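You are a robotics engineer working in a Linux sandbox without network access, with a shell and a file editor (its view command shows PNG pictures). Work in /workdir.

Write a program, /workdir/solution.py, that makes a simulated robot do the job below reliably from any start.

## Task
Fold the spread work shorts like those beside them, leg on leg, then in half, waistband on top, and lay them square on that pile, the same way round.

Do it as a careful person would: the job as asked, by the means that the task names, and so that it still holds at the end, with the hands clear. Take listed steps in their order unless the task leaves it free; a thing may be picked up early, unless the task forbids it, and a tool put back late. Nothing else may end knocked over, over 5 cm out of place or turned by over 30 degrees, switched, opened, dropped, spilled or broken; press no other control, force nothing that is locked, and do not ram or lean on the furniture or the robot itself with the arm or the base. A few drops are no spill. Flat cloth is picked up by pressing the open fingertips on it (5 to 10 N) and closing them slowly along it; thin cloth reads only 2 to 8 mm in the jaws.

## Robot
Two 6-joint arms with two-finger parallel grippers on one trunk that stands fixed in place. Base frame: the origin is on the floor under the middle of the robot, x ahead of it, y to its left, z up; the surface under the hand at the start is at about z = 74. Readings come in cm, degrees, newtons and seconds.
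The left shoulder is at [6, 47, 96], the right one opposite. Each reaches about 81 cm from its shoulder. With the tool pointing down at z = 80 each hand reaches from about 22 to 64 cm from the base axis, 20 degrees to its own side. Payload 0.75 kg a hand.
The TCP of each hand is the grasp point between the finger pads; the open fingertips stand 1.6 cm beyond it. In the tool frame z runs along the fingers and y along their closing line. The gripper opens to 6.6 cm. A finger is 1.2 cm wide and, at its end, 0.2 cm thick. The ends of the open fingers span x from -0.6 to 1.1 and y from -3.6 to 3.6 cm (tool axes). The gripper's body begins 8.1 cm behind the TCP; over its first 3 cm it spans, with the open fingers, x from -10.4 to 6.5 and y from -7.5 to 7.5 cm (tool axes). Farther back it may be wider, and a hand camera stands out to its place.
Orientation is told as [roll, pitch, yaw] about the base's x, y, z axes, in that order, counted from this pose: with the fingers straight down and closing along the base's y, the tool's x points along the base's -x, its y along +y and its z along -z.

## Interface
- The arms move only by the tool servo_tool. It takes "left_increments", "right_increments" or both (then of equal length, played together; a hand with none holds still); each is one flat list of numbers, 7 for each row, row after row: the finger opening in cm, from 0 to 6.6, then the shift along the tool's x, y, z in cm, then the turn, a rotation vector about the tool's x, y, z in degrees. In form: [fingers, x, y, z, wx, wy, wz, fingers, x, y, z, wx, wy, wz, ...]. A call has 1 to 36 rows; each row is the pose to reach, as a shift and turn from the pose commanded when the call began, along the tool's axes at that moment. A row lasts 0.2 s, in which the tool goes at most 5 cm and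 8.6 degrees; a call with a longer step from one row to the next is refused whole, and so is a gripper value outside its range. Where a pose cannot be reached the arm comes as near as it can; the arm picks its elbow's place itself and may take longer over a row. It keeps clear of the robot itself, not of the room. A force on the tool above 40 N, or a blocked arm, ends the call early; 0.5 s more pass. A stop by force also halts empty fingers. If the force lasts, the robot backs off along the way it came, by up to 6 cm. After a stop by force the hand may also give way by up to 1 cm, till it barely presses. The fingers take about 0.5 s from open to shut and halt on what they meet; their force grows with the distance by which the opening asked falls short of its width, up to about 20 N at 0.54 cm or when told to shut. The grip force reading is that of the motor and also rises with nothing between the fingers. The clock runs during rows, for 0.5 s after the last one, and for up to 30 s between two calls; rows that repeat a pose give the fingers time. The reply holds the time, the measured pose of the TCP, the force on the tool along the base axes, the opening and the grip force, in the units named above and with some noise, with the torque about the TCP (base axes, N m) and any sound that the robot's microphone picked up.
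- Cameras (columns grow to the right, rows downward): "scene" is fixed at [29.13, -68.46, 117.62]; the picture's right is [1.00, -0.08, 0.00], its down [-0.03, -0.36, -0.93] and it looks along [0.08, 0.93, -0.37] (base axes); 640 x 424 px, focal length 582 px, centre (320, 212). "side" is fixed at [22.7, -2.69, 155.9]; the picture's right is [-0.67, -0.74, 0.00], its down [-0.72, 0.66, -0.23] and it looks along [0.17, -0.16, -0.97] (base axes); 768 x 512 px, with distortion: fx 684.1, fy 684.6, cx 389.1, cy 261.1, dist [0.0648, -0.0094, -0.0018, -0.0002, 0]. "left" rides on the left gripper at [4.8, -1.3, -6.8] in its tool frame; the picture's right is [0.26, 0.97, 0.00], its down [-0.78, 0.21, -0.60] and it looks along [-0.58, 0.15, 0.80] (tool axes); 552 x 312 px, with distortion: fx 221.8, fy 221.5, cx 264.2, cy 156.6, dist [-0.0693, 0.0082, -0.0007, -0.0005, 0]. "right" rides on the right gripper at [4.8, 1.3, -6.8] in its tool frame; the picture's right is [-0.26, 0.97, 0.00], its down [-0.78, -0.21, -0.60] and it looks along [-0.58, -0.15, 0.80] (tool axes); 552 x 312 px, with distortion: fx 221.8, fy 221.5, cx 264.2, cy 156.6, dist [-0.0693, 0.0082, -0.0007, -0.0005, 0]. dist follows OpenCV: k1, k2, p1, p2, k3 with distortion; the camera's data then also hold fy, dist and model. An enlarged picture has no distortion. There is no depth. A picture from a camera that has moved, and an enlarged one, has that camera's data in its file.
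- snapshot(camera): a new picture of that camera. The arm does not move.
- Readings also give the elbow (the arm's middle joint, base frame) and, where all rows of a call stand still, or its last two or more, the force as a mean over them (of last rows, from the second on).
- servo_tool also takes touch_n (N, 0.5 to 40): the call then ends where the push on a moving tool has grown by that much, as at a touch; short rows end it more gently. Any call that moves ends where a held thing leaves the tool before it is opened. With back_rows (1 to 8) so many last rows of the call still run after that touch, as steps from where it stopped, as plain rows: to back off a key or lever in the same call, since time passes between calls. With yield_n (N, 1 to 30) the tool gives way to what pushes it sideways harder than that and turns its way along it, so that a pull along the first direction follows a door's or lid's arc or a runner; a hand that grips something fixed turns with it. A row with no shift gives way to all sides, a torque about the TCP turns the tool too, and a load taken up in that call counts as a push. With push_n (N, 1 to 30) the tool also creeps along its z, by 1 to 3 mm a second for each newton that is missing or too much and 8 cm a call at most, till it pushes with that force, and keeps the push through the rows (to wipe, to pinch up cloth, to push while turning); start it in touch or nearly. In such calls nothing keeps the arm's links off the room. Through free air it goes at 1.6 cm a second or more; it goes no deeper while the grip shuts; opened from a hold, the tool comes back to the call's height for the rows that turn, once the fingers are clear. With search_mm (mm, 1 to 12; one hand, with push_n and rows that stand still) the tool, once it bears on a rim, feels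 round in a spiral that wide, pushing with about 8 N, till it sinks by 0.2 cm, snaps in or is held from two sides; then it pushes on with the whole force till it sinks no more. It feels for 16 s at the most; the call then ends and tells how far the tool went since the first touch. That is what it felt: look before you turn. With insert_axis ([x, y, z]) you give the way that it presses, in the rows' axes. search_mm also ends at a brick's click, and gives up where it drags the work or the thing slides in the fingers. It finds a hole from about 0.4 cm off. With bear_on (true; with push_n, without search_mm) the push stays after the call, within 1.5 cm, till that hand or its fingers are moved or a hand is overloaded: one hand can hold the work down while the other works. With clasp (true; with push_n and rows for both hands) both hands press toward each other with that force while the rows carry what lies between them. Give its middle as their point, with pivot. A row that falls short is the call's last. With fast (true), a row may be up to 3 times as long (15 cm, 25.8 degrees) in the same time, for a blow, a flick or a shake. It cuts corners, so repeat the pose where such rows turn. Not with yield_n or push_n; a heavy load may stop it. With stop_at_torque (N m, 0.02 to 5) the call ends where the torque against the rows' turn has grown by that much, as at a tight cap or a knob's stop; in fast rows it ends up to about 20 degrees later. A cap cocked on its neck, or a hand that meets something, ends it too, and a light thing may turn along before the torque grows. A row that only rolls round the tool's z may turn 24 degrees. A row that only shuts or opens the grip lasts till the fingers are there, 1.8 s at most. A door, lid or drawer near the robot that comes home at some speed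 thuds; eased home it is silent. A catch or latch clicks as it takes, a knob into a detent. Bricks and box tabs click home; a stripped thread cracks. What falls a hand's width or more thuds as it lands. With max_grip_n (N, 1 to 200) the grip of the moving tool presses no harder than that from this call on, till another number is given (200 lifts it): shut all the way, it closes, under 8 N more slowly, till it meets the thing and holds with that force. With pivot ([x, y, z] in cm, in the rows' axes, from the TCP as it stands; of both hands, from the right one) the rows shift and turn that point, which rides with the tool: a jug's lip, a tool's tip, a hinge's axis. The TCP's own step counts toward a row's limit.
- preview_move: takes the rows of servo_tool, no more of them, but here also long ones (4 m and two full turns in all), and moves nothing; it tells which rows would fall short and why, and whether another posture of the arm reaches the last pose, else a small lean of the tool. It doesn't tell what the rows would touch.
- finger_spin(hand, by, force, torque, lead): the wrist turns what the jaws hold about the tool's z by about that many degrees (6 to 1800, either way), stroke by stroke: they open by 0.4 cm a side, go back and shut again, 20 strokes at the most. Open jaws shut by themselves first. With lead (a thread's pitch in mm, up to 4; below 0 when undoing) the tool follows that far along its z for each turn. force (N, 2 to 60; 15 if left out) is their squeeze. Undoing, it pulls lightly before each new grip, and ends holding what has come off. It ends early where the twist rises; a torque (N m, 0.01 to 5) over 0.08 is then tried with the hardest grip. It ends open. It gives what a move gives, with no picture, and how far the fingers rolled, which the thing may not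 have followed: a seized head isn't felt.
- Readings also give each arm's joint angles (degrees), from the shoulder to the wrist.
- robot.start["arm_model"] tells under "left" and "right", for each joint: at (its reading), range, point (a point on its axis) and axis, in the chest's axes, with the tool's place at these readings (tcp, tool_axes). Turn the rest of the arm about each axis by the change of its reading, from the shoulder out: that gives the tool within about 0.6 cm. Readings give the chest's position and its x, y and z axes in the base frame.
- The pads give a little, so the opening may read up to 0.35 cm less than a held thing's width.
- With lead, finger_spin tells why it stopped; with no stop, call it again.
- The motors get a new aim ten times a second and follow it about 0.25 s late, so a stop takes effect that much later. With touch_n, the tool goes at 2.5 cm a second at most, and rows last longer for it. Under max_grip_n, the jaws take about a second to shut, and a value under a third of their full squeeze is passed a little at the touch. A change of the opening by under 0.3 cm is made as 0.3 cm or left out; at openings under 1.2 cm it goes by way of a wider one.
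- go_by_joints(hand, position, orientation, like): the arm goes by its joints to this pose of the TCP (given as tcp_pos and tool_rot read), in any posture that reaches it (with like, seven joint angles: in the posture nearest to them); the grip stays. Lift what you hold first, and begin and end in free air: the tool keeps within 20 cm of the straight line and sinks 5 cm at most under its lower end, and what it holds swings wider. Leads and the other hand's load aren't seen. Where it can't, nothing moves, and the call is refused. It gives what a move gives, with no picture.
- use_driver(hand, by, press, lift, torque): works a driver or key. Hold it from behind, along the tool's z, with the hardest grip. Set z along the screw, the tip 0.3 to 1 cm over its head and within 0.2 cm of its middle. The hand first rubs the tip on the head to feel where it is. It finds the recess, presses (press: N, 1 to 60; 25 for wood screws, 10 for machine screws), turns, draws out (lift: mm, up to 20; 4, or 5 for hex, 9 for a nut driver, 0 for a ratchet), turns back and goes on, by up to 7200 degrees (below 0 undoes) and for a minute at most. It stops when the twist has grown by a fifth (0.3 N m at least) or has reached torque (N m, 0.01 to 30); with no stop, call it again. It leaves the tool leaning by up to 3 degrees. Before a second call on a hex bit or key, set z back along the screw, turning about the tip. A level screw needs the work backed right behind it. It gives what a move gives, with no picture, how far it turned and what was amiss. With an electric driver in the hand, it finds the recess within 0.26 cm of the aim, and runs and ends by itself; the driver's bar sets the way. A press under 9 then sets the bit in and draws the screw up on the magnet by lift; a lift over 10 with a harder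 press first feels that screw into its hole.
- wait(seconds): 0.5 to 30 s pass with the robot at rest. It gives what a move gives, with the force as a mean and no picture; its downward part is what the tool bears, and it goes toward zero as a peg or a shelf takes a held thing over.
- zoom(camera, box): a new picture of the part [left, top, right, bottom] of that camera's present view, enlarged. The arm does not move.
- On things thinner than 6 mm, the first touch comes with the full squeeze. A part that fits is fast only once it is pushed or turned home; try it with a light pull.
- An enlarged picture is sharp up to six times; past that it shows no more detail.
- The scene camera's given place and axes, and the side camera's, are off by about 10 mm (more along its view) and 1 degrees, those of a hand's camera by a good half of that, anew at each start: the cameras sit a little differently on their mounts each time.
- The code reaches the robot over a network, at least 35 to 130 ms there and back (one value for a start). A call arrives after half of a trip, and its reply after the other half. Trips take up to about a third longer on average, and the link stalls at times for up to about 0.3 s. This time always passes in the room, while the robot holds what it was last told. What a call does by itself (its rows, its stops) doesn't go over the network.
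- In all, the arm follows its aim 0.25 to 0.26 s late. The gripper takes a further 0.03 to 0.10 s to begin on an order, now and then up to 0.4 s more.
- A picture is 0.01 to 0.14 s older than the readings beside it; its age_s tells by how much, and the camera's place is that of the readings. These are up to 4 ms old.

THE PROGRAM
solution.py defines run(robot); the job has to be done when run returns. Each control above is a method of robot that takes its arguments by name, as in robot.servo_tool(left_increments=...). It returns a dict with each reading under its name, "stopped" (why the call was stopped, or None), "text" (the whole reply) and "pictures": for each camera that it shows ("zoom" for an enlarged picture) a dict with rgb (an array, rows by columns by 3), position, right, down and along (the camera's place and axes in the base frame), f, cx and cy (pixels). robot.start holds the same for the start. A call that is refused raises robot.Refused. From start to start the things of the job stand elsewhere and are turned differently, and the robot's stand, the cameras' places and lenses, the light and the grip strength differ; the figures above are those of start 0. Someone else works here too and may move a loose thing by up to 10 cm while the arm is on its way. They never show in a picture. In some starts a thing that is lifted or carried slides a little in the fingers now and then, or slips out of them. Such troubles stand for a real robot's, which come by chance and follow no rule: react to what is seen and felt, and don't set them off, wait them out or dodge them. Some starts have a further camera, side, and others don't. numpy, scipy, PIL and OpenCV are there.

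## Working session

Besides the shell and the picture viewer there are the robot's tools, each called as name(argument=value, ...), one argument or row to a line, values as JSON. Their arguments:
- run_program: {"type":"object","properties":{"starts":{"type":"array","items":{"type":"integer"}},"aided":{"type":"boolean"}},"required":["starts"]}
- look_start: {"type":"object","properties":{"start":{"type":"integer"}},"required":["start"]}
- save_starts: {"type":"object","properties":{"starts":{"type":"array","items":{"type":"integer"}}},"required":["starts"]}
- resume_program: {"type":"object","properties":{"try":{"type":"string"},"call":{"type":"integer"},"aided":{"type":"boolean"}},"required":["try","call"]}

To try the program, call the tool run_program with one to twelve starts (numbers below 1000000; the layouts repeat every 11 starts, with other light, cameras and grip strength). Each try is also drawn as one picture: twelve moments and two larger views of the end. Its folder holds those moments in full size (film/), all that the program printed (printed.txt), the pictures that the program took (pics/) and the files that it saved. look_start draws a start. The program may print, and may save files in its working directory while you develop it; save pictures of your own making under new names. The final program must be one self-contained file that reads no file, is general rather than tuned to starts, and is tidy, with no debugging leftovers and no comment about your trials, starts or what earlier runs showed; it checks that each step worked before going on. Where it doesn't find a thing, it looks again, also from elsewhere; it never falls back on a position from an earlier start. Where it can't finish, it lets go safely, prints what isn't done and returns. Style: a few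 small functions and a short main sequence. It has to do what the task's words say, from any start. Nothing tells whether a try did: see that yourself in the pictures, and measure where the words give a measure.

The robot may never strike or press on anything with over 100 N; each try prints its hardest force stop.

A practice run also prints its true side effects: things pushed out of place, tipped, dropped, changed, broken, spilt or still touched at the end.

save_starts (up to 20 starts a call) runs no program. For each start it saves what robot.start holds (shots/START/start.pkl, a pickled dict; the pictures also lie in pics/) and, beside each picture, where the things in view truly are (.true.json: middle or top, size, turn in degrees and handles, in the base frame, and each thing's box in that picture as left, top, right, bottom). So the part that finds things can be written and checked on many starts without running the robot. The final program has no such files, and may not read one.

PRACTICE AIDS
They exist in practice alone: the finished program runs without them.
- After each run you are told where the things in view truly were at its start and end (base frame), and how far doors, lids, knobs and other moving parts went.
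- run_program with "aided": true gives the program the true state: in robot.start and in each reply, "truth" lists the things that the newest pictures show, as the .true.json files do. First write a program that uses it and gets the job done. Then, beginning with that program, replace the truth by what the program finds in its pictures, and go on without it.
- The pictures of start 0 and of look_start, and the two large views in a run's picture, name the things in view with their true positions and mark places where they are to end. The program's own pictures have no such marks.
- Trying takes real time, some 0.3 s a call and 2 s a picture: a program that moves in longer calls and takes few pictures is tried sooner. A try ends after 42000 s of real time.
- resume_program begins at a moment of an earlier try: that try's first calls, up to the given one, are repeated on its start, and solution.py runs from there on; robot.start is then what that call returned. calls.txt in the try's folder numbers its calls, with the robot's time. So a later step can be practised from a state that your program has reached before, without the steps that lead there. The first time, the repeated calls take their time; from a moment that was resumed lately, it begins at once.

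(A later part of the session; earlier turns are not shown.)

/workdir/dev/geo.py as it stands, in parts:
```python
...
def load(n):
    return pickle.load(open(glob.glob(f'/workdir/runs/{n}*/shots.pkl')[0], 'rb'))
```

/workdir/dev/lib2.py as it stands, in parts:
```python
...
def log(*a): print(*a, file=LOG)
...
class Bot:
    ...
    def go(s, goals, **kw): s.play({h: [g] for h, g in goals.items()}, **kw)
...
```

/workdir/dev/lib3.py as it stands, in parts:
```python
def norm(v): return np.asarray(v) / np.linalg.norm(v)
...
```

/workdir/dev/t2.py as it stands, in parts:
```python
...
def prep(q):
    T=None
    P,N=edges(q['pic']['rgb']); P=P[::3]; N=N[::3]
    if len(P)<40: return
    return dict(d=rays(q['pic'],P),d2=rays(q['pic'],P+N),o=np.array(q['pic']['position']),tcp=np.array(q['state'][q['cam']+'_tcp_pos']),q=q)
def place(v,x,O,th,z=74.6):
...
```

View /workdir/view/s.png

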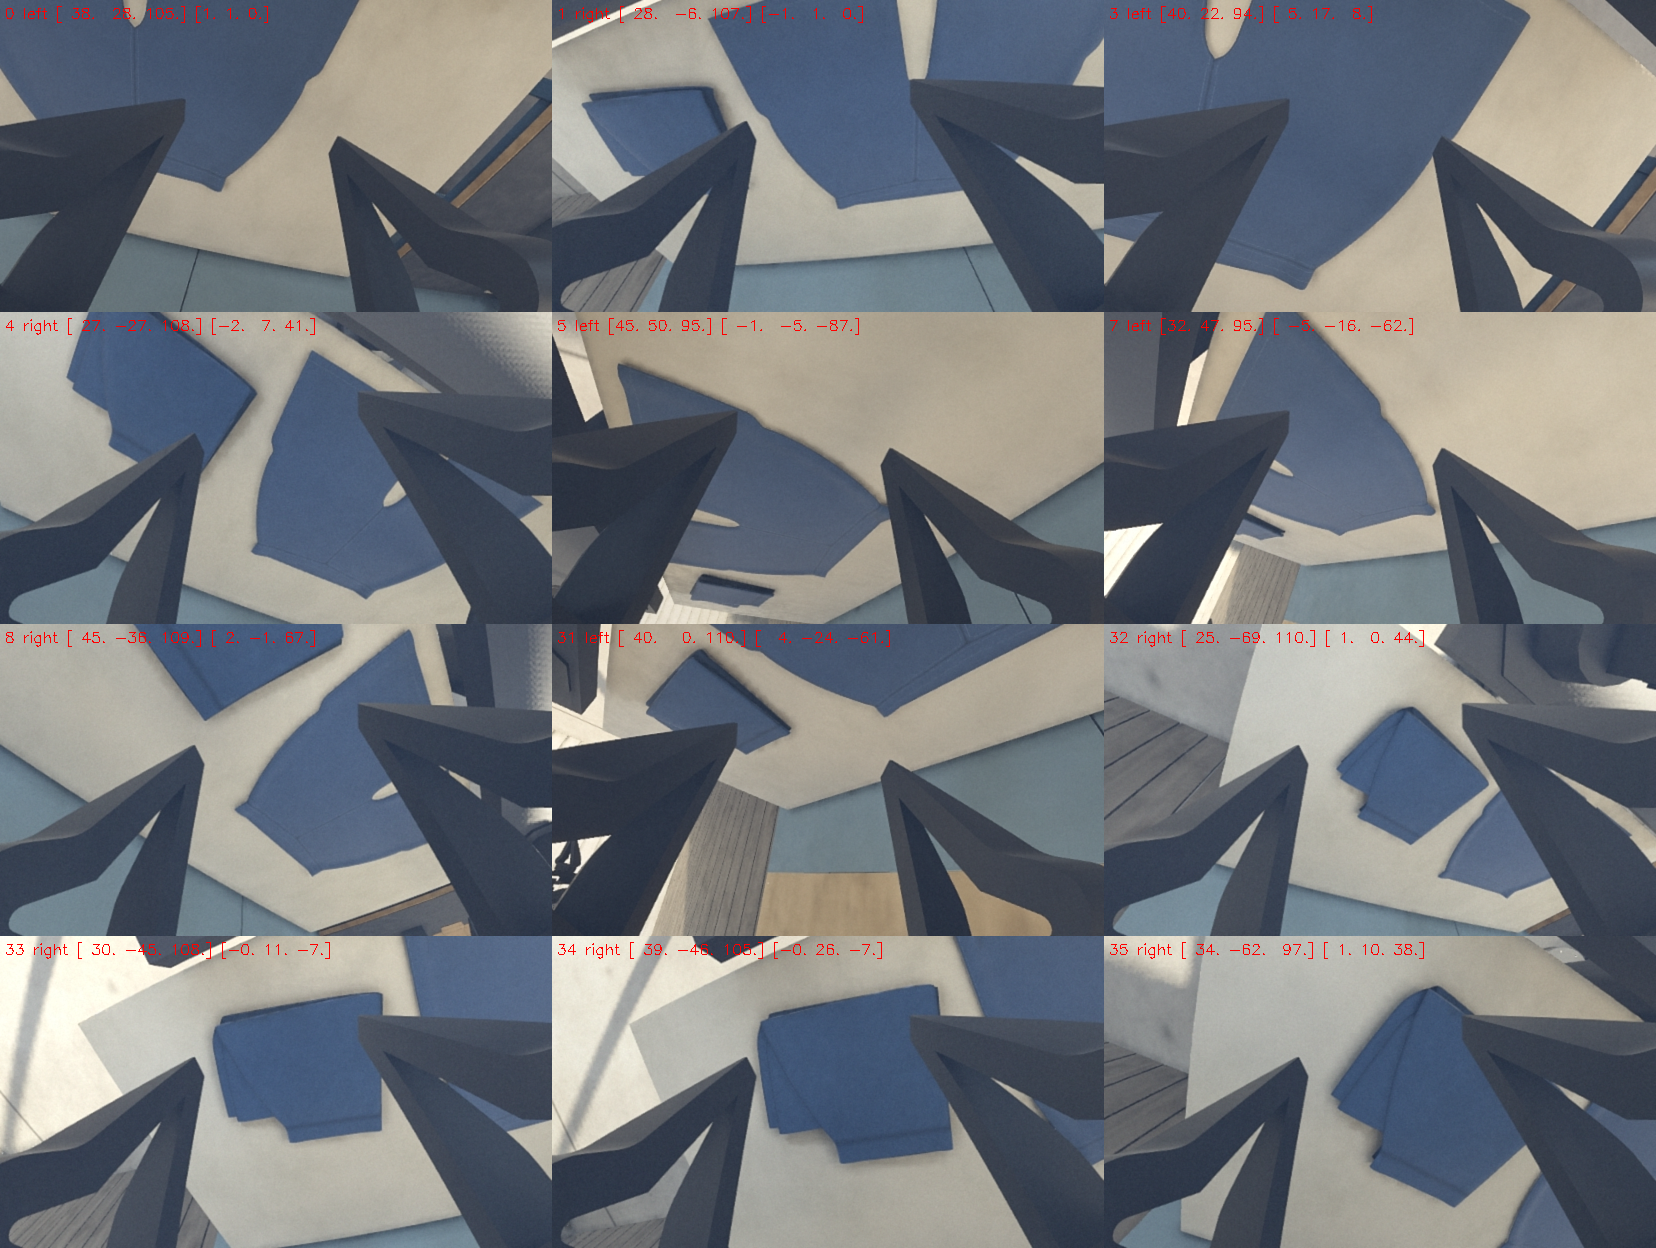

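```bash
cd /workdir && cat > dev/t3.py <<'E'
import sys; sys.path.insert(0,'dev')
import pickle,numpy as np
from scipy.spatial.transform import Rotation as Rot
np.set_printoptions(precision=2,suppress=True,linewidth=220)
E=pickle.load(open('dev/errs.pkl','rb'))
M=pickle.load(open('shots/7/start.pkl','rb'))['arm_model']
def chain(h,J):
    m=M[h]; R=np.eye(3); t=np.array([0,0,96.]); A=[];P=[]
    for j in (0,1,3,4,5,6):
        a=R@np.array(m['axis'][j]); p=R@np.array(m['point'][j])+t; A.append(a);P.append(p)
        Q=Rot.from_rotvec(a*(J[j]-m['at'][j]),degrees=True).as_matrix(); R=Q@R; t=Q@(t-p)+p
    return np.array(A),np.array(P),R@np.array(m['tcp'])+t,R@np.array(m['tool_axes']).T
def design(o,mode):
    A,P,tcp,R=chain(o['h'],o['J'])
    T=np.c_[A,np.cross(A,o['tcp']-P)*np.pi/180].T
    cols=[T]; sd=[np.full(6,2.)]
    Z=np.zeros((3,3)); cols+=[np.r_[R,Z],np.r_[Z,R]]; sd+=[np.full(3,.6),np.full(3,.5)]
    if 'g' in mode:
        com=tcp-12*R[:,2]; tau=np.array([np.cross(com-p,[0,0,-1])@a for a,p in zip(A,P)])/40
        cols.append(T*tau); sd.append(np.full(6,1.))
    if 's' in mode:
        cols.append(T*np.radians(np.array(o['J'])[[0,1,3,4,5,6]]-[0,0,90,0,90,0])); sd.append(np.full(6,1.))
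    if 'b' in mode:
        cols.append(np.eye(6)[:,3:]); sd.append(np.full(3,.5))
    return np.hstack(cols),np.concatenate(sd),tcp-o['tcp']
for mode in ('','b','g','s','gs','gsb'):
  tot=[];X=[]
  for s in (1,2,4,6,7,9,10):
    for h in ('left','right'):
        O=[o for o in E if o['s']==s and o['h']==h and o['rms']<1.1 and o['sd'][3:].max()<.9]
        if len(O)<6: continue
        D=[design(o,mode) for o in O]; w=np.concatenate([1/np.hypot(o['sd'],.08) for o in O]); y=np.concatenate([o['x'] for o in O]); A=np.vstack([d[0] for d in D])
        x=np.linalg.lstsq(np.vstack([A*w[:,None],np.diag(1/D[0][1])]),np.r_[y*w,np.zeros(A.shape[1])],rcond=None)[0]
        r=(y-A@x).reshape(-1,6); tot.append(r); X.append(x)
        if mode in('','g'): print(s,h[0],len(O),x,'res',r.std(0))
  print('MODE',mode,np.vstack(tot).std(0),'mean',np.mean(X,0),'\n sd',np.std(X,0))
print(np.abs([design(o,'')[2] for o in E]).max(0))
E
python3 dev/t3.py
```

```text
1 l 15 [ 0.33 -0.71  1.    0.85 -4.54  1.27  0.11 -0.05 -0.12 -0.1  -0.22 -0.43] res [0.29 0.16 0.14 0.22 0.26 0.31]
1 r 15 [-1.82  0.49 -1.16  4.27  1.94  1.34 -0.41 -0.31  0.12 -0.06 -0.03 -0.2 ] res [0.26 0.13 0.19 0.19 0.19 0.2 ]
2 l 15 [-0.36  0.61 -0.8   0.73  0.53  1.43 -0.12  0.61 -0.13 -0.03  0.52 -0.17] res [0.25 0.17 0.18 0.19 0.18 0.16]
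2 r 15 [-0.13  0.83 -1.01 -0.03  1.16 -0.39 -0.27  0.25 -0.03 -0.05 -0.09 -0.37] res [0.21 0.13 0.13 0.13 0.07 0.12]
4 l 14 [-0.79  0.7  -1.06  2.67  1.07 -0.63  0.02  0.27  0.06 -0.43  0.36 -0.2 ] res [0.21 0.17 0.26 0.15 0.12 0.24]
4 r 15 [ 0.99  0.53 -0.7  -2.09 -1.    1.73 -0.1   0.27  0.15  0.33  0.55 -0.08] res [0.29 0.23 0.12 0.14 0.13 0.16]
6 l 15 [ 1.33  0.92 -1.3  -3.66  1.29  1.32  0.19  0.84 -0.12  0.31  0.69 -0.53] res [0.37 0.24 0.15 0.24 0.22 0.16]
6 r 14 [-0.44 -0.09  0.04  1.78 -2.4   1.12 -0.11 -0.25  0.1   0.2   0.67 -0.14] res [0.16 0.13 0.12 0.13 0.18 0.22]
7 l 14 [-0.25  0.26 -1.27 -0.56  1.02 -2.61  0.4   0.17  0.23  0.03 -0.2  -0.66] res [0.28 0.2  0.18 0.26 0.11 0.21]
7 r 15 [-0.2  -0.01 -0.42  1.15 -0.98 -0.11  0.03  0.09 -0.01 -0.1   0.08 -0.07] res [0.19 0.13 0.16 0.15 0.15 0.27]
9 l 15 [-1.06  0.28 -0.48  2.55 -0.74  0.49  0.39 -0.06 -0.04  0.49  0.35 -0.24] res [0.19 0.2  0.2  0.19 0.1  0.2 ]
9 r 14 [ 0.18  1.32 -1.65 -0.97  2.47 -0.4  -0.41 -0.43 -0.04 -0.49 -0.88 -0.08] res [0.19 0.14 0.19 0.16 0.09 0.13]
10 l 15 [-0.15  0.61 -1.01  1.1   0.27 -1.5   0.71 -0.17  0.14  0.01  0.05 -0.34] res [0.22 0.14 0.17 0.17 0.11 0.15]
10 r 15 [-1.54  0.64 -1.52  3.37  1.5   2.21 -0.54 -0.27  0.2   0.74  0.29 -1.14] res [0.16 0.17 0.12 0.18 0.08 0.17]
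MODE  [0.24 0.17 0.17 0.22 0.16 0.21] mean [-0.28  0.46 -0.81  0.8   0.11  0.38 -0.01  0.07  0.04  0.06  0.15 -0.33] 
 sd [0.83 0.48 0.67 2.08 1.82 1.32 0.34 0.35 0.12 0.32 0.41 0.28]
MODE b [0.24 0.16 0.17 0.17 0.11 0.18] mean [-0.31  0.64 -0.8   0.79 -0.08  0.34 -0.    0.07  0.03  0.01  0.1  -0.12 -0.14  0.05  0.35] 
 sd [0.68 0.22 0.33 2.09 1.65 1.22 0.35 0.33 0.11 0.31 0.35 0.26 0.49 0.24 0.19]
1 l 15 [ 0.38 -1.8   0.93  0.9  -4.41  1.34  0.1   0.02 -0.12 -0.06 -0.17 -0.41 -0.    1.09  0.08  1.37  0.28 -0.  ] res [0.25 0.19 0.15 0.25 0.26 0.22]
1 r 15 [-1.82  0.1  -0.98  4.26  1.96  1.36 -0.42 -0.3   0.12 -0.06 -0.04 -0.21  0.    0.37 -0.24 -0.13 -0.02  0.  ] res [0.28 0.11 0.19 0.19 0.19 0.2 ]
2 l 15 [-0.36  0.52 -0.71  0.73  0.54  1.44 -0.12  0.62 -0.13 -0.02  0.52 -0.17 -0.    0.1  -0.13  0.1   0.11 -0.  ] res [0.25 0.18 0.18 0.19 0.18 0.16]
2 r 15 [-0.13  0.74 -0.96 -0.03  1.17 -0.39 -0.27  0.25 -0.03 -0.05 -0.09 -0.37  0.    0.07 -0.07  0.02  0.08  0.  ] res [0.22 0.13 0.13 0.13 0.07 0.12]
4 l 14 [-0.8   0.87 -1.04  2.66  1.04 -0.65  0.01  0.26  0.06 -0.44  0.35 -0.21 -0.   -0.17 -0.03  0.06 -0.06 -0.  ] res [0.21 0.19 0.26 0.16 0.12 0.25]
4 r 15 [ 0.99  0.14 -0.66 -2.08 -0.99  1.73 -0.1   0.29  0.15  0.33  0.55 -0.08  0.    0.35 -0.04  0.41  0.08 -0.  ] res [0.31 0.21 0.12 0.13 0.14 0.13]
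6 l 15 [ 1.36  0.71 -1.13 -3.68  1.3   1.34  0.22  0.83 -0.12  0.32  0.71 -0.53 -0.    0.23 -0.23  0.27 -0.08 -0.  ] res [0.37 0.21 0.16 0.23 0.22 0.16]
6 r 14 [-0.43 -0.32  0.12  1.78 -2.39  1.13 -0.12 -0.24  0.1   0.19  0.66 -0.14 -0.    0.22 -0.11  0.5  -0.02  0.  ] res [0.16 0.14 0.12 0.13 0.18 0.21]
7 l 14 [-0.25  0.19 -1.23 -0.56  1.03 -2.61  0.4   0.18  0.23  0.02 -0.2  -0.66  0.    0.06 -0.05  0.33  0.01 -0.  ] res [0.28 0.21 0.18 0.26 0.11 0.21]
7 r 15 [-0.19 -0.2  -0.2   1.13 -0.96 -0.1  -0.    0.1  -0.01 -0.1   0.08 -0.07  0.    0.18 -0.3   0.04  0.14  0.  ] res [0.21 0.12 0.16 0.15 0.15 0.26]
9 l 15 [-1.04  0.04 -0.36  2.54 -0.74  0.52  0.42 -0.08 -0.04  0.49  0.36 -0.25  0.    0.24 -0.14  0.35  0.22 -0.  ] res [0.19 0.19 0.21 0.19 0.1  0.19]
9 r 14 [ 0.18  1.54 -1.68 -0.97  2.49 -0.4  -0.4  -0.44 -0.04 -0.49 -0.88 -0.07  0.   -0.19 -0.01  0.21  0.05  0.  ] res [0.18 0.15 0.19 0.16 0.09 0.13]
10 l 15 [-0.14  0.43 -1.07  1.1   0.27 -1.48  0.73 -0.16  0.14  0.02  0.06 -0.35  0.    0.2   0.1  -0.03  0.04 -0.  ] res [0.21 0.13 0.17 0.17 0.11 0.14]
10 r 15 [-1.55  0.86 -1.37  3.37  1.49  2.21 -0.53 -0.28  0.2   0.74  0.3  -1.13  0.   -0.2  -0.22  0.28  0.17  0.  ] res [0.15 0.17 0.11 0.18 0.08 0.17]
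MODE g [0.24 0.17 0.17 0.21 0.16 0.2 ] mean [-0.27  0.27 -0.74  0.8   0.13  0.39 -0.01  0.08  0.04  0.06  0.16 -0.33 -0.    0.18 -0.1   0.27  0.07 -0.  ] 
 sd [0.84 0.75 0.65 2.08 1.8  1.32 0.34 0.35 0.12 0.32 0.41 0.28 0.   0.31 0.12 0.35 0.1  0.  ]
MODE s [0.23 0.17 0.17 0.2  0.14 0.19] mean [-0.32  0.38 -0.86  0.8   0.25  0.42 -0.01  0.07  0.04  0.04  0.16 -0.27  0.08  0.13 -0.04 -0.44 -0.14  0.05] 
 sd [0.9  0.69 0.63 2.06 1.59 1.37 0.34 0.34 0.12 0.28 0.39 0.31 0.4  0.29 0.25 0.47 0.25 0.13]
MODE gs [0.23 0.17 0.17 0.2  0.14 0.19] mean [-0.32  0.24 -0.77  0.81  0.26  0.42 -0.01  0.07  0.04  0.04  0.16 -0.27  0.    0.17 -0.14  0.08  0.04 -0.    0.08  0.03 -0.02 -0.43 -0.14  0.05] 
 sd [0.89 0.62 0.6  2.06 1.59 1.37 0.34 0.34 0.12 0.28 0.39 0.31 0.   0.17 0.11 0.08 0.07 0.   0.4  0.27 0.26 0.46 0.25 0.13]
MODE gsb [0.22 0.15 0.15 0.17 0.12 0.18] mean [-0.31  0.39 -0.74  0.8   0.01  0.41 -0.    0.07  0.02  0.01  0.09 -0.06  0.    0.2  -0.09  0.08  0.06  0.    0.04  0.04  0.08 -0.47 -0.04  0.06 -0.09  0.06  0.38] 
 sd [0.76 0.34 0.35 2.08 1.54 1.26 0.34 0.32 0.12 0.3  0.35 0.25 0.   0.13 0.13 0.06 0.03 0.   0.22 0.18 0.17 0.37 0.17 0.1  0.45 0.21 0.2 ]
[0.05 0.06 0.08]
```

```bash
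cd /workdir && python3 - <<'E'
import re,numpy as np,glob
np.set_printoptions(precision=2,suppress=True,linewidth=200)
for f in sorted(glob.glob('runs/014_start*/log.txt')):
    D=[]
    for l in open(f):
        if 'STOP' in l: break
        m=re.match(r'\[pose\] t=\S+ (\w+) p=\[(.*?)\] cmd-p=\[(.*?)\] rot=\[(.*?)\] dR=\[(.*?)\]',l)
        if m:
            p,d,r,w=[np.array(m[i].split(),float) for i in (2,3,4,5)]; s=p[:2]-[6,47 if m[1]=='left' else -47]; R=np.hypot(*s); s/=R
            D.append([m[1]=='left',R,p[2],d[:2]@s,d[:2]@[-s[1],s[0]],d[2],w[:2]@[s[1],-s[0]]])
    D=np.array(D)
    if len(D)<10: continue
    for h in (1,0):
        d=D[D[:,0]==h]; A=np.c_[np.ones(len(d)),(d[:,1]-40)/40,(d[:,2]-105)/20]; x=np.linalg.lstsq(A,d[:,3:],rcond=None)[0]
        print(f[5:17],h,'rad',x[:,0],'z',x[:,2],'pitch',x[:,3],'res',(d[:,3:]-A@x).std(0))
E
```

```text
014_start1/l 1 rad [ 0.22  0.36 -0.36] z [0.77 0.84 0.19] pitch [1.33 1.43 0.23] res [0.17 0.13 0.16 0.24]
014_start1/l 0 rad [ 0.09  0.77 -0.14] z [ 0.32 -0.15  0.1 ] pitch [ 1.09  0.43 -0.02] res [0.17 0.16 0.34 0.45]
014_start10/ 1 rad [ 0.18  0.69 -0.26] z [0.58 0.85 0.38] pitch [1.22 1.18 0.32] res [0.16 0.15 0.19 0.33]
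014_start10/ 0 rad [ 0.29  0.96 -0.1 ] z [0.47 0.81 0.3 ] pitch [1.31 1.02 0.52] res [0.19 0.15 0.11 0.24]
014_start2/l 1 rad [ 0.12  1.15 -0.08] z [0.61 0.68 0.46] pitch [1.34 0.77 0.42] res [0.13 0.12 0.18 0.3 ]
014_start2/l 0 rad [-0.07  0.24 -0.56] z [0.42 0.92 0.4 ] pitch [1.35 0.33 0.5 ] res [0.2  0.13 0.27 0.41]
014_start7/l 1 rad [ 0.06  0.46 -0.02] z [0.65 1.12 0.25] pitch [1.35 1.13 0.01] res [0.23 0.17 0.12 0.18]
014_start7/l 0 rad [ 0.25  0.82 -0.19] z [0.38 1.27 0.32] pitch [1.18 1.24 0.36] res [0.19 0.18 0.19 0.32]
014_start9/l 1 rad [0.24 0.59 0.15] z [0.73 1.34 0.3 ] pitch [ 1.14  0.71 -0.22] res [0.23 0.19 0.21 0.26]
014_start9/l 0 rad [ 0.09  0.7  -0.36] z [0.44 0.97 0.52] pitch [ 1.11  0.55 -0.18] res [0.14 0.18 0.17 0.14]
```

```bash
cd /workdir
cat > dev/p_geo.py <<'E'
"""Fold the spread shorts leg on leg and in half, and lay them square on the pile.

Lengths are cm and angles degrees. A point on the table is a complex number x + iy. A hand's
pose is (place of the fingertips, tool axes), as they truly are in the base frame.
"""
from typing import NamedTuple

import cv2
import numpy as np
from scipy.optimize import least_squares
from scipy.spatial import cKDTree
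from scipy.spatial.transform import Rotation

HANDS = ("left", "right")
SHOULDER = {"left": np.array([6., 47., 96.]), "right": np.array([6., -47., 96.])}
UPPER_ARM, FOREARM, WRIST_TO_TIP, TCP_TO_TIP = 30.6, 30., 21.6, 1.6
DOWN, UP = np.diag([-1., 1., -1.]), np.array([0., 0., 1.])
OPEN = 6.6
TABLE_Z, CLOTH_Z, PILE_Z = 74., 74.3, 77.2


class Trouble(Exception):
    """A step could not be done."""


# ---------------------------------------------------------------- geometry

def unit(angle):
    return np.exp(1j * np.radians(angle))


def heading(direction):
    return np.degrees(np.angle(direction))


def wrap(angle, period=360):
    return (angle + period / 2) % period - period / 2


def xyz(point, z=0.):
    return np.array([point.real, point.imag, z])


def plan(place):
    return place[..., 0] + 1j * place[..., 1]


def rotation(vector):
    return cv2.Rodrigues(np.radians(vector))[0]


def turn_of(matrix):
    return Rotation.from_matrix(matrix).as_rotvec(degrees=True)


class Frame(NamedTuple):
    """Where a thing lies on the table; called with one of its own points, it gives that point's place."""
    origin: complex
    angle: float

    def __call__(self, point):
        return self.origin + unit(self.angle) * point

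    def own(self, point):
        return (point - self.origin) / unit(self.angle)


def tool(yaw, lean=0., toward=0.):
    """Tool axes with the fingers pointing down and then leaning toward a heading."""
    return rotation(xyz(-1j * unit(toward)) * lean) @ rotation(UP * yaw) @ DOWN


def outward(hand, point):
    return heading(point - plan(SHOULDER[hand]))


def slack(hand, tip, axes):
    """How much farther from its shoulder the wrist could go."""
    wrist = tip - WRIST_TO_TIP * axes[:, 2] - SHOULDER[hand]
    if wrist[2] > 9:
        return UPPER_ARM + FOREARM - .2 - np.linalg.norm(wrist)
    return UPPER_ARM - .4 + np.sqrt(max(0., FOREARM ** 2 - (4.6 - wrist[2]) ** 2)) - abs(plan(wrist))


def reach(hand, point, z, yaw, lean=0., level=False):
    """A pose at this point that leans away from the shoulder no more than it has to.

    With level, it leans so that both fingertips stay at the same height.
    """
    toward = outward(hand, point)
    if level:
        toward += wrap(yaw - toward, 180)
    tip, leans = xyz(point, z), np.arange(lean, 66., 5.)
    room = np.maximum.accumulate([slack(hand, tip, tool(yaw, each, toward)) for each in leans])
    lean = np.interp(min(2., room[-1] - .3), room, leans)
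    return tip - xyz(unit(toward)) * max(0., 1.2 - room[-1]), tool(yaw, lean, toward)


def viewpoint(hand, point, z, target):
    """A pose at this point whose camera sees the target between the open fingers."""
    toward = heading(target - point)
    lean = np.degrees(np.arctan2(abs(target - point) + 5, z + 8 - TABLE_Z)) - 24
    return xyz(point, z), tool(toward + (-14 if hand == "left" else 14), lean, toward)


def joint_twists(hand, tip, axes):
    """Turn and shift of the fingertips (rows) for one degree of each of the arm's joints (columns)."""
    shoulder, wrist = SHOULDER[hand], tip - WRIST_TO_TIP * axes[:, 2]
    span = np.linalg.norm(wrist - shoulder)
    along, hinge = (wrist - shoulder) / span, xyz(1j * unit(outward(hand, plan(wrist))))
    foot = (span ** 2 + UPPER_ARM ** 2 - FOREARM ** 2) / (2 * span)
    elbow = shoulder + foot * along + np.sqrt(max(0., UPPER_ARM ** 2 - foot ** 2)) * np.cross(along, hinge)
    forearm = (wrist - elbow) / FOREARM
    bend = np.cross(forearm, axes[:, 2])
    pins = np.array([UP, hinge, hinge, forearm, bend / max(np.linalg.norm(bend), .1), axes[:, 2]])
    return np.vstack([pins.T, np.radians(np.cross(pins, tip - [shoulder, shoulder, elbow, wrist, wrist, wrist])).T])

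E
cat > dev/p_vis.py <<'E'
# ---------------------------------------------------------------- seeing

def colours(rgb):
    """For each pixel: how blue it is beside the pale table, whether it is cloth, whether it is table."""
    image = cv2.GaussianBlur(rgb.astype(np.float32), (0, 0), .8)
    warm = image[..., 0] - .5 * image[..., 2]
    r, g, b = cv2.split(image / np.median(image[warm > .8 * np.percentile(warm, 95)], 0))
    cloth = ((b - r > .245) & (b - g > .17 * (b + .15))).astype(np.uint8)
    return b - r, cv2.morphologyEx(cloth, cv2.MORPH_OPEN, np.ones((3, 3))), (b - r < .11) & (r > .55)


def sample(image, pixels):
    return cv2.remap(np.float32(image), np.float32(pixels.real), np.float32(pixels.imag), cv2.INTER_LINEAR)


def cloth_edges(rgb):
    """Pixels where cloth borders on the table, and the outward direction at each."""
    blue, cloth, table = colours(rgb)
    dark = (blue > .15).astype(np.uint8)
    contours = [c[::3, 0] for c in cv2.findContours(dark, cv2.RETR_LIST, cv2.CHAIN_APPROX_NONE)[0] if len(c) > 40]
    column, row = np.vstack(contours + [[0, 0]]).T
    down, right = np.gradient(-cv2.GaussianBlur(np.float32(dark), (0, 0), 2))
    pixels, out = column + 1j * row, unit(heading(right[row, column] + 1j * down[row, column]))

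    def across(image, steps):
        return sample(image, pixels[:, None] + out[:, None] * np.array(steps))

    good = (across(cloth, [-3, -5, -7]).sum(1) > 1.5) & (across(table, [4, 6]).sum(1) > .9)
    ramp = across(blue, np.arange(-3, 4.01, .25))
    ramp = np.clip((ramp - ramp[:, -1:]) / np.maximum(ramp[:, :1] - ramp[:, -1:], .1), 0, 1)
    return (pixels + out * (.25 * ramp.sum(1) - 3.125))[good], out[good]


class View:
    """A picture from a hand's camera with the cloth edges in it."""

    def __init__(self, hand, picture, pose, errors):
        self.hand, self.picture, self.pose, self.errors = hand, picture, pose, errors
        self.twists = joint_twists(hand, *pose)
        self.lens = np.array([[picture["f"], 0, picture["cx"] - .5],
                              [0, picture.get("fy", picture["f"]), picture["cy"] - .5], [0, 0, 1]])
        self.dist = np.array(picture.get("dist", np.zeros(5)), float)
        pixels, out = cloth_edges(picture["rgb"])
        self.rays, self.outer_rays = self.ray(pixels), self.ray(pixels + out)

    def ray(self, pixels):
        rays = np.ones((len(pixels), 3))
        if len(pixels):
            rays[:, :2] = cv2.undistortPoints(np.c_[pixels.real, pixels.imag][:, None], self.lens, self.dist)[:, 0]
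        return rays

    def camera(self):
        """The camera's true place and axes, given the errors of the joints and of its mount."""
        (tip, axes), error = self.pose, self.errors[self.hand]
        twist = self.twists @ error[:6] + np.r_[axes @ error[6:9], axes @ error[9:]]
        turn = rotation(twist[:3])
        place = tip + twist[3:] + turn @ (self.picture["position"] - tip)
        return place, turn @ np.array([self.picture[name] for name in ("right", "down", "along")]).T

    def ground(self, rays, z):
        place, axes = self.camera()
        rays = rays @ axes.T
        return plan(place) + plan(rays) * (z - place[2]) / np.minimum(rays[:, 2], -1e-3)

    def pixels(self, points, z):
        place, axes = self.camera()
        seen = (np.c_[points.real, points.imag, np.broadcast_to(z, points.shape)] - place) @ axes
        seen[:, 2] = np.maximum(seen[:, 2], .5 * abs(plan(seen)))
        return plan(cv2.projectPoints(seen, np.zeros(3), np.zeros(3), self.lens, self.dist)[0][:, 0])

    def edges(self, z):
        """The edges, taken to lie at height z: their points, outward normals and uncertainty."""
        points = self.ground(self.rays, z)
        step = self.ground(self.outer_rays, z) - points
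        along = self.ground(self.rays + np.cross(UP, self.outer_rays - self.rays), z) - points
        normals = 1j * unit(heading(along))
        width = (step / normals).real
        return points, normals * np.sign(width), np.hypot(.7 * width, .15)


def edges_of(views, z):
    return [np.concatenate(part) for part in zip(*(view.edges(z) for view in views))]


class Outline:
    """A thing's border as close points with outward normals, from its corners in clockwise order."""

    def __init__(self, corners, z=CLOTH_Z, closed=True):
        corners = np.array(corners, complex)
        sides = list(zip(corners, np.roll(corners, -1)))[:None if closed else -1]
        runs = [(a + (b - a) * s, 1j * (b - a) / abs(b - a))
                for a, b in sides for s in np.arange(.1, abs(b - a), .25) / abs(b - a)]
        (self.points, self.normals), self.corners, self.z = np.array(runs).T, corners, z
        self.tree = cKDTree(self.key(self.points, self.normals))

    @staticmethod
    def key(points, normals):
        return np.c_[points.real, points.imag, 1.5 * normals.real, 1.5 * normals.imag]

    def pair(self, frame, points, normals, gate):
        """Which of the edge points belong to this outline, and to which of its points."""
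        normals = normals / unit(frame.angle)
        index = self.tree.query(self.key(frame.own(points), normals))[1]
        good = (abs(frame.own(points) - self.points[index]) < gate) & ((normals / self.normals[index]).real > .8)
        return good, index[good]

    def misfit(self, frame, points, index):
        return ((frame.own(points) - self.points[index]) / self.normals[index]).real


def vote(views, outline, guess, radius, swing):
    """The rough frame, near the guess, in which most of the seen edges lie on the outline."""
    points, normals, doubt = edges_of(views, outline.z)
    keep = np.unique(np.round(points[doubt < .8] / 1.5), return_index=True)[1]
    points, normals = points[doubt < .8][keep], normals[doubt < .8][keep]
    bins = np.arange(-radius - .75, radius + 1.5, 1.5)
    best = (0, guess)
    for angle in guess.angle + np.arange(-swing, swing + 1, 4):
        seen, own = np.nonzero((normals[:, None] / (outline.normals[::4] * unit(angle))).real > .95)
        shifts = points[seen] - outline.points[::4][own] * unit(angle) - guess.origin
        votes = cv2.GaussianBlur(np.histogram2d(shifts.real, shifts.imag, bins)[0], (0, 0), .9)
        i, j = np.unravel_index(votes.argmax(), votes.shape)
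        if votes[i, j] > best[0]:
            best = (votes[i, j], Frame(guess.origin + complex(bins[i] + .75, bins[j] + .75), angle))
    return best[1]


def align(views, outline, frame, gates=(3., 2., 1.2, 1.)):
    """Fit the outline to the seen edges; gives its frame and the share of it that was seen there."""
    points, normals, doubt = edges_of(views, outline.z)
    for gate in gates:
        good, index = outline.pair(frame, points, normals, gate)
        for _ in range(3):
            miss = outline.misfit(frame, points[good], index)
            weight = 1 / np.hypot(doubt[good], miss * 1.5 / gate)
            normal, arm = outline.normals[index], outline.points[index]
            rows = np.c_[normal.real, normal.imag, np.radians((1j * arm / normal).real)] * weight[:, None]
            x, y, angle = np.linalg.solve(rows.T @ rows + np.diag([1, 1, .1]), rows.T @ (miss * weight))
            frame = Frame(frame(complex(x, y)), frame.angle + angle)
    return frame, len(np.unique(index // 8)) / (len(outline.points) / 8)


def find(views, outline, guess, radius=12., swing=16):
    return align(views, outline, vote(views, outline, guess, radius, swing))


def calibrate(views, outline, frame, errors):
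    """Fit the arms' joint and camera errors so that all views show the outline in one place."""
    spread = np.tile([1., .7, .7, 2.5, 2., 1.7, .45, .45, .45, .4, .4, .4], 2)

    def take(x):
        errors.update(left=x[:12].copy(), right=x[12:24].copy())
        return Frame(complex(x[24], x[25]), x[26])

    def residuals(x):
        placed = take(x)
        points = np.concatenate([view.ground(view.rays, outline.z) for view in views])[good]
        return np.r_[outline.misfit(placed, points, index) * weight, x[:24] / spread]

    x = np.r_[np.zeros(24), frame.origin.real, frame.origin.imag, frame.angle]
    for gate in (7., 5., 3.5, 2.5, 1.5, 1., .8):
        frame = take(x)
        points, normals, doubt = edges_of(views, outline.z)
        good, index = outline.pair(frame, points, normals, gate * (doubt < .8))
        weight = .3 / np.hypot(doubt[good], outline.misfit(frame, points[good], index) * 1.5 / gate) / max(1, gate)
        x = least_squares(residuals, x, max_nfev=3).x
    frame = take(x)
    points, normals, doubt = edges_of(views, outline.z)
    near, close = (outline.pair(frame, points, normals, gate * (doubt < .8))[0] for gate in (3., .7))
    return frame, close.sum() / max(near.sum(), 1)


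# The left half of the spread shorts from crotch to waist: x runs from the hems to the waistband.
HALF = np.array([19, 18.2 + 1.1j, 16.3 + 1.9j, .1 + 3.6j, 31.7j, 16.8 + 30.4j, 19.2 + 28.7j, 23.9 + 28.3j,
                 29.8 + 26.7j, 35.5 + 24.5j, 40 + 22.3j, 43.8 + 20.1j, 48 + 19.7j, 47.8])
HEM, WAIST = HALF[4], HALF[12]
SPREAD = Outline(np.r_[HALF, HALF[-2:0:-1].conj()])

E
cat > dev/t4.py <<'E'
import sys,pickle,time; sys.path.insert(0,'dev')
exec(open('dev/p_geo.py').read()+open('dev/p_vis.py').read())
np.set_printoptions(precision=2,suppress=True,linewidth=220)
def rd(st,h):
    R=Rotation.from_euler('xyz',st[h+'_tool_rot'],degrees=True).as_matrix()@DOWN
    return st[h+'_tcp_pos']+1.6*R[:,2],R
WORK=[('left',67+43j,-37),('left',66+12j,-30),('left',45+47j,-10),('left',25,-15),('right',42+1j,90),('right',35-52j,70)]
for s in (1,2,4,6,7,9,10):
    S=pickle.load(open(f'runs/014_start{s}/shots.pkl','rb')); C=plan(np.array([t for q in S for t in q['truth'] if 'own_corners' in t][-1]['own_corners']))
    err={h:np.zeros(12) for h in HANDS}; V=[View(q['cam'],q['pic'],rd(q['state'],q['cam']),err) for q in S if q['tag'] in('start','calib')]
    ref=None
    for sel in (V,V[:12],V[:2]+V[12:22],V[:8]):
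        err.update({h:np.zeros(12) for h in HANDS}); t=time.process_time()
        f0=vote(sel,SPREAD,Frame(23,0),30,32); f,q=calibrate(sel,SPREAD,f0,err); t=time.process_time()-t
        tips=[]
        for h,p,y in WORK:
            P=reach(h,p,74,y); d=joint_twists(h,*P)@err[h][:6]; tips.append(f.own(p+plan(d[3:])))
        if ref is None: ref=np.array(tips); print(s,err['left'],err['right'])
        print('  ',len(sel),'t %.1f'%t,'q %.2f'%q,np.round(f0.origin-(C[0]+C[1])/2,1),np.round(f.origin-(C[0]+C[1])/2,2),round(f.angle,2),np.abs(tips-ref),'share %.2f'%align(sel,SPREAD,f)[1])
E
python3 dev/t4.py
```

```text
1 [-0.56  0.25 -0.32 -0.78 -4.47 -0.69  0.18 -0.07 -0.05 -0.54  0.4  -0.13] [-2.52  0.45 -0.9   4.09  1.4   1.53 -0.42 -0.23  0.11 -0.23 -0.12  0.01]
   30 t 1.3 q 0.97 -1.5j (1.19-0.09j) -1.17 [0. 0. 0. 0. 0. 0.] share 1.00
   12 t 0.6 q 0.97 -3j (0.92-0.03j) -1.27 [0.28 0.26 0.24 0.15 0.14 0.23] share 1.00
   12 t 0.6 q 0.98 -1.5j (1.13-0.01j) -1.14 [0.05 0.07 0.06 0.1  0.09 0.09] share 1.00
   8 t 0.4 q 0.97 -3j (0.72-0.06j) -1.26 [0.45 0.4  0.43 0.3  0.33 0.31] share 1.00
2 [ 0.55  0.25  0.03 -0.78  0.12 -1.64 -0.29  0.49 -0.11  0.05  0.26 -0.04] [-0.06  0.42 -0.24 -0.01  0.57 -0.58 -0.34  0.37 -0.04 -0.09 -0.09 -0.1 ]
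   30 t 1.2 q 0.98 (-1+1.5j) (-0.2-0j) 0.04 [0. 0. 0. 0. 0. 0.] share 1.00
   12 t 0.6 q 0.98 (-1-0j) (-0.3-0.05j) 0.02 [0.13 0.12 0.1  0.03 0.07 0.1 ] share 1.00
   12 t 0.6 q 0.98 (-1-0j) (-0.29+0.06j) -0.06 [0.02 0.07 0.03 0.12 0.09 0.09] share 0.99
   8 t 0.4 q 0.98 (-1-0j) (-0.49-0.13j) 0.07 [0.27 0.18 0.27 0.15 0.21 0.18] share 1.00
4 [ 1.31  0.38 -0.2  -2.8   0.49  0.53 -0.08  0.21  0.04 -0.45  0.11 -0.14] [ 0.97  0.58 -0.49 -2.03 -1.48  1.09  0.06  0.33  0.08  0.22  0.4   0.15]
   30 t 1.3 q 0.96 (-1.5+1.5j) (0.05-0.01j) 0.52 [0. 0. 0. 0. 0. 0.] share 1.00
   12 t 0.6 q 0.98 (-1.5+1.5j) (-0.03+0.07j) 0.44 [0.09 0.11 0.12 0.14 0.15 0.05] share 1.00
   12 t 0.6 q 0.95 (-1.5+1.5j) (0.12-0.07j) 0.42 [0.14 0.21 0.15 0.2  0.03 0.09] share 1.00
   8 t 0.4 q 0.98 (-1.5+1.5j) (-0.03-0.25j) 0.56 [0.31 0.38 0.11 0.35 0.25 0.24] share 1.00
6 [-0.04  0.41 -0.26  3.53  0.68 -1.21  0.07  0.78 -0.08  0.55  0.44 -0.42] [ 0.38  0.42 -0.46  1.49 -2.81  0.86 -0.23 -0.24  0.06 -0.09  0.17  0.18]
   30 t 1.3 q 0.97 (-0.9-3.2j) (0.34+0.41j) 0.08 [0. 0. 0. 0. 0. 0.] share 1.00
   12 t 0.6 q 0.97 (-0.9-3.2j) (0.28+0.34j) 0.08 [0.15 0.17 0.16 0.13 0.17 0.03] share 1.00
   12 t 0.6 q 0.97 (-0.9-3.2j) (0.34+0.35j) 0.19 [0.22 0.25 0.16 0.21 0.07 0.07] share 1.00
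   8 t 0.4 q 0.97 (-0.9-3.2j) (0.16+0.17j) -0.04 [0.19 0.17 0.19 0.19 0.29 0.21] share 0.99
7 [ 0.2   0.08 -0.37  0.71  0.1   2.04  0.37  0.18  0.14  0.02 -0.33 -0.75] [-0.16  0.36 -0.5   0.94 -1.43 -0.6   0.17  0.18 -0.04 -0.36 -0.16 -0.06]
   30 t 1.2 q 0.97 (0.5-1j) (0.39-0.06j) 0.42 [0. 0. 0. 0. 0. 0.] share 1.00
   12 t 0.6 q 0.98 (0.5-1j) (0.35-0.18j) 0.2 [0.06 0.11 0.01 0.15 0.18 0.18] share 1.00
   12 t 0.6 q 0.98 (0.5-1j) (0.17-0.04j) 0.38 [0.21 0.23 0.24 0.22 0.15 0.2 ] share 1.00
   8 t 0.4 q 0.98 (0.5-1j) (0.37-0.22j) 0.22 [0.08 0.14 0.03 0.2  0.37 0.06] share 1.00
9 [ 0.49  0.33 -0.24 -2.63 -1.18 -0.7   0.21  0.09 -0.05  0.25  0.23 -0.27] [-0.19  0.46 -0.07 -1.05  1.65 -0.44 -0.28 -0.39 -0.03 -0.34 -0.71 -0.08]
   30 t 1.4 q 0.96 (0.5+2j) (-0.06-0.35j) -0.55 [0. 0. 0. 0. 0. 0.] share 1.00
   12 t 0.6 q 0.98 (0.5+2j) (-0.3-0.39j) -0.56 [0.19 0.15 0.12 0.14 0.17 0.21] share 1.00
   12 t 0.6 q 0.92 (0.5+2j) (-0.16-0.32j) -0.77 [0.27 0.33 0.14 0.24 0.14 0.21] share 1.00
   8 t 0.5 q 0.97 (-1+2j) (-0.35-0.29j) -0.68 [0.23 0.22 0.18 0.15 0.16 0.31] share 0.99
10 [ 0.45  0.38 -0.46 -1.11 -0.26  1.6   0.68 -0.07  0.11 -0.14 -0.08 -0.21] [-1.3   0.12 -0.55  3.14  0.72  2.34 -0.58 -0.25  0.16  0.56  0.15 -0.9 ]
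   30 t 1.4 q 0.98 (0.5+2j) (0.16+0.01j) 0.03 [0. 0. 0. 0. 0. 0.] share 1.00
   12 t 0.6 q 0.98 (0.5+2j) (0.1+0.01j) 0.22 [0.23 0.18 0.13 0.07 0.08 0.15] share 1.00
   12 t 0.6 q 0.99 (0.5-1j) (0.13+0.05j) 0.02 [0.04 0.07 0.03 0.07 0.03 0.06] share 1.00
   8 t 0.4 q 0.99 (0.5+2j) (0.06+0.03j) 0.29 [0.29 0.21 0.17 0.08 0.12 0.19] share 1.00
```

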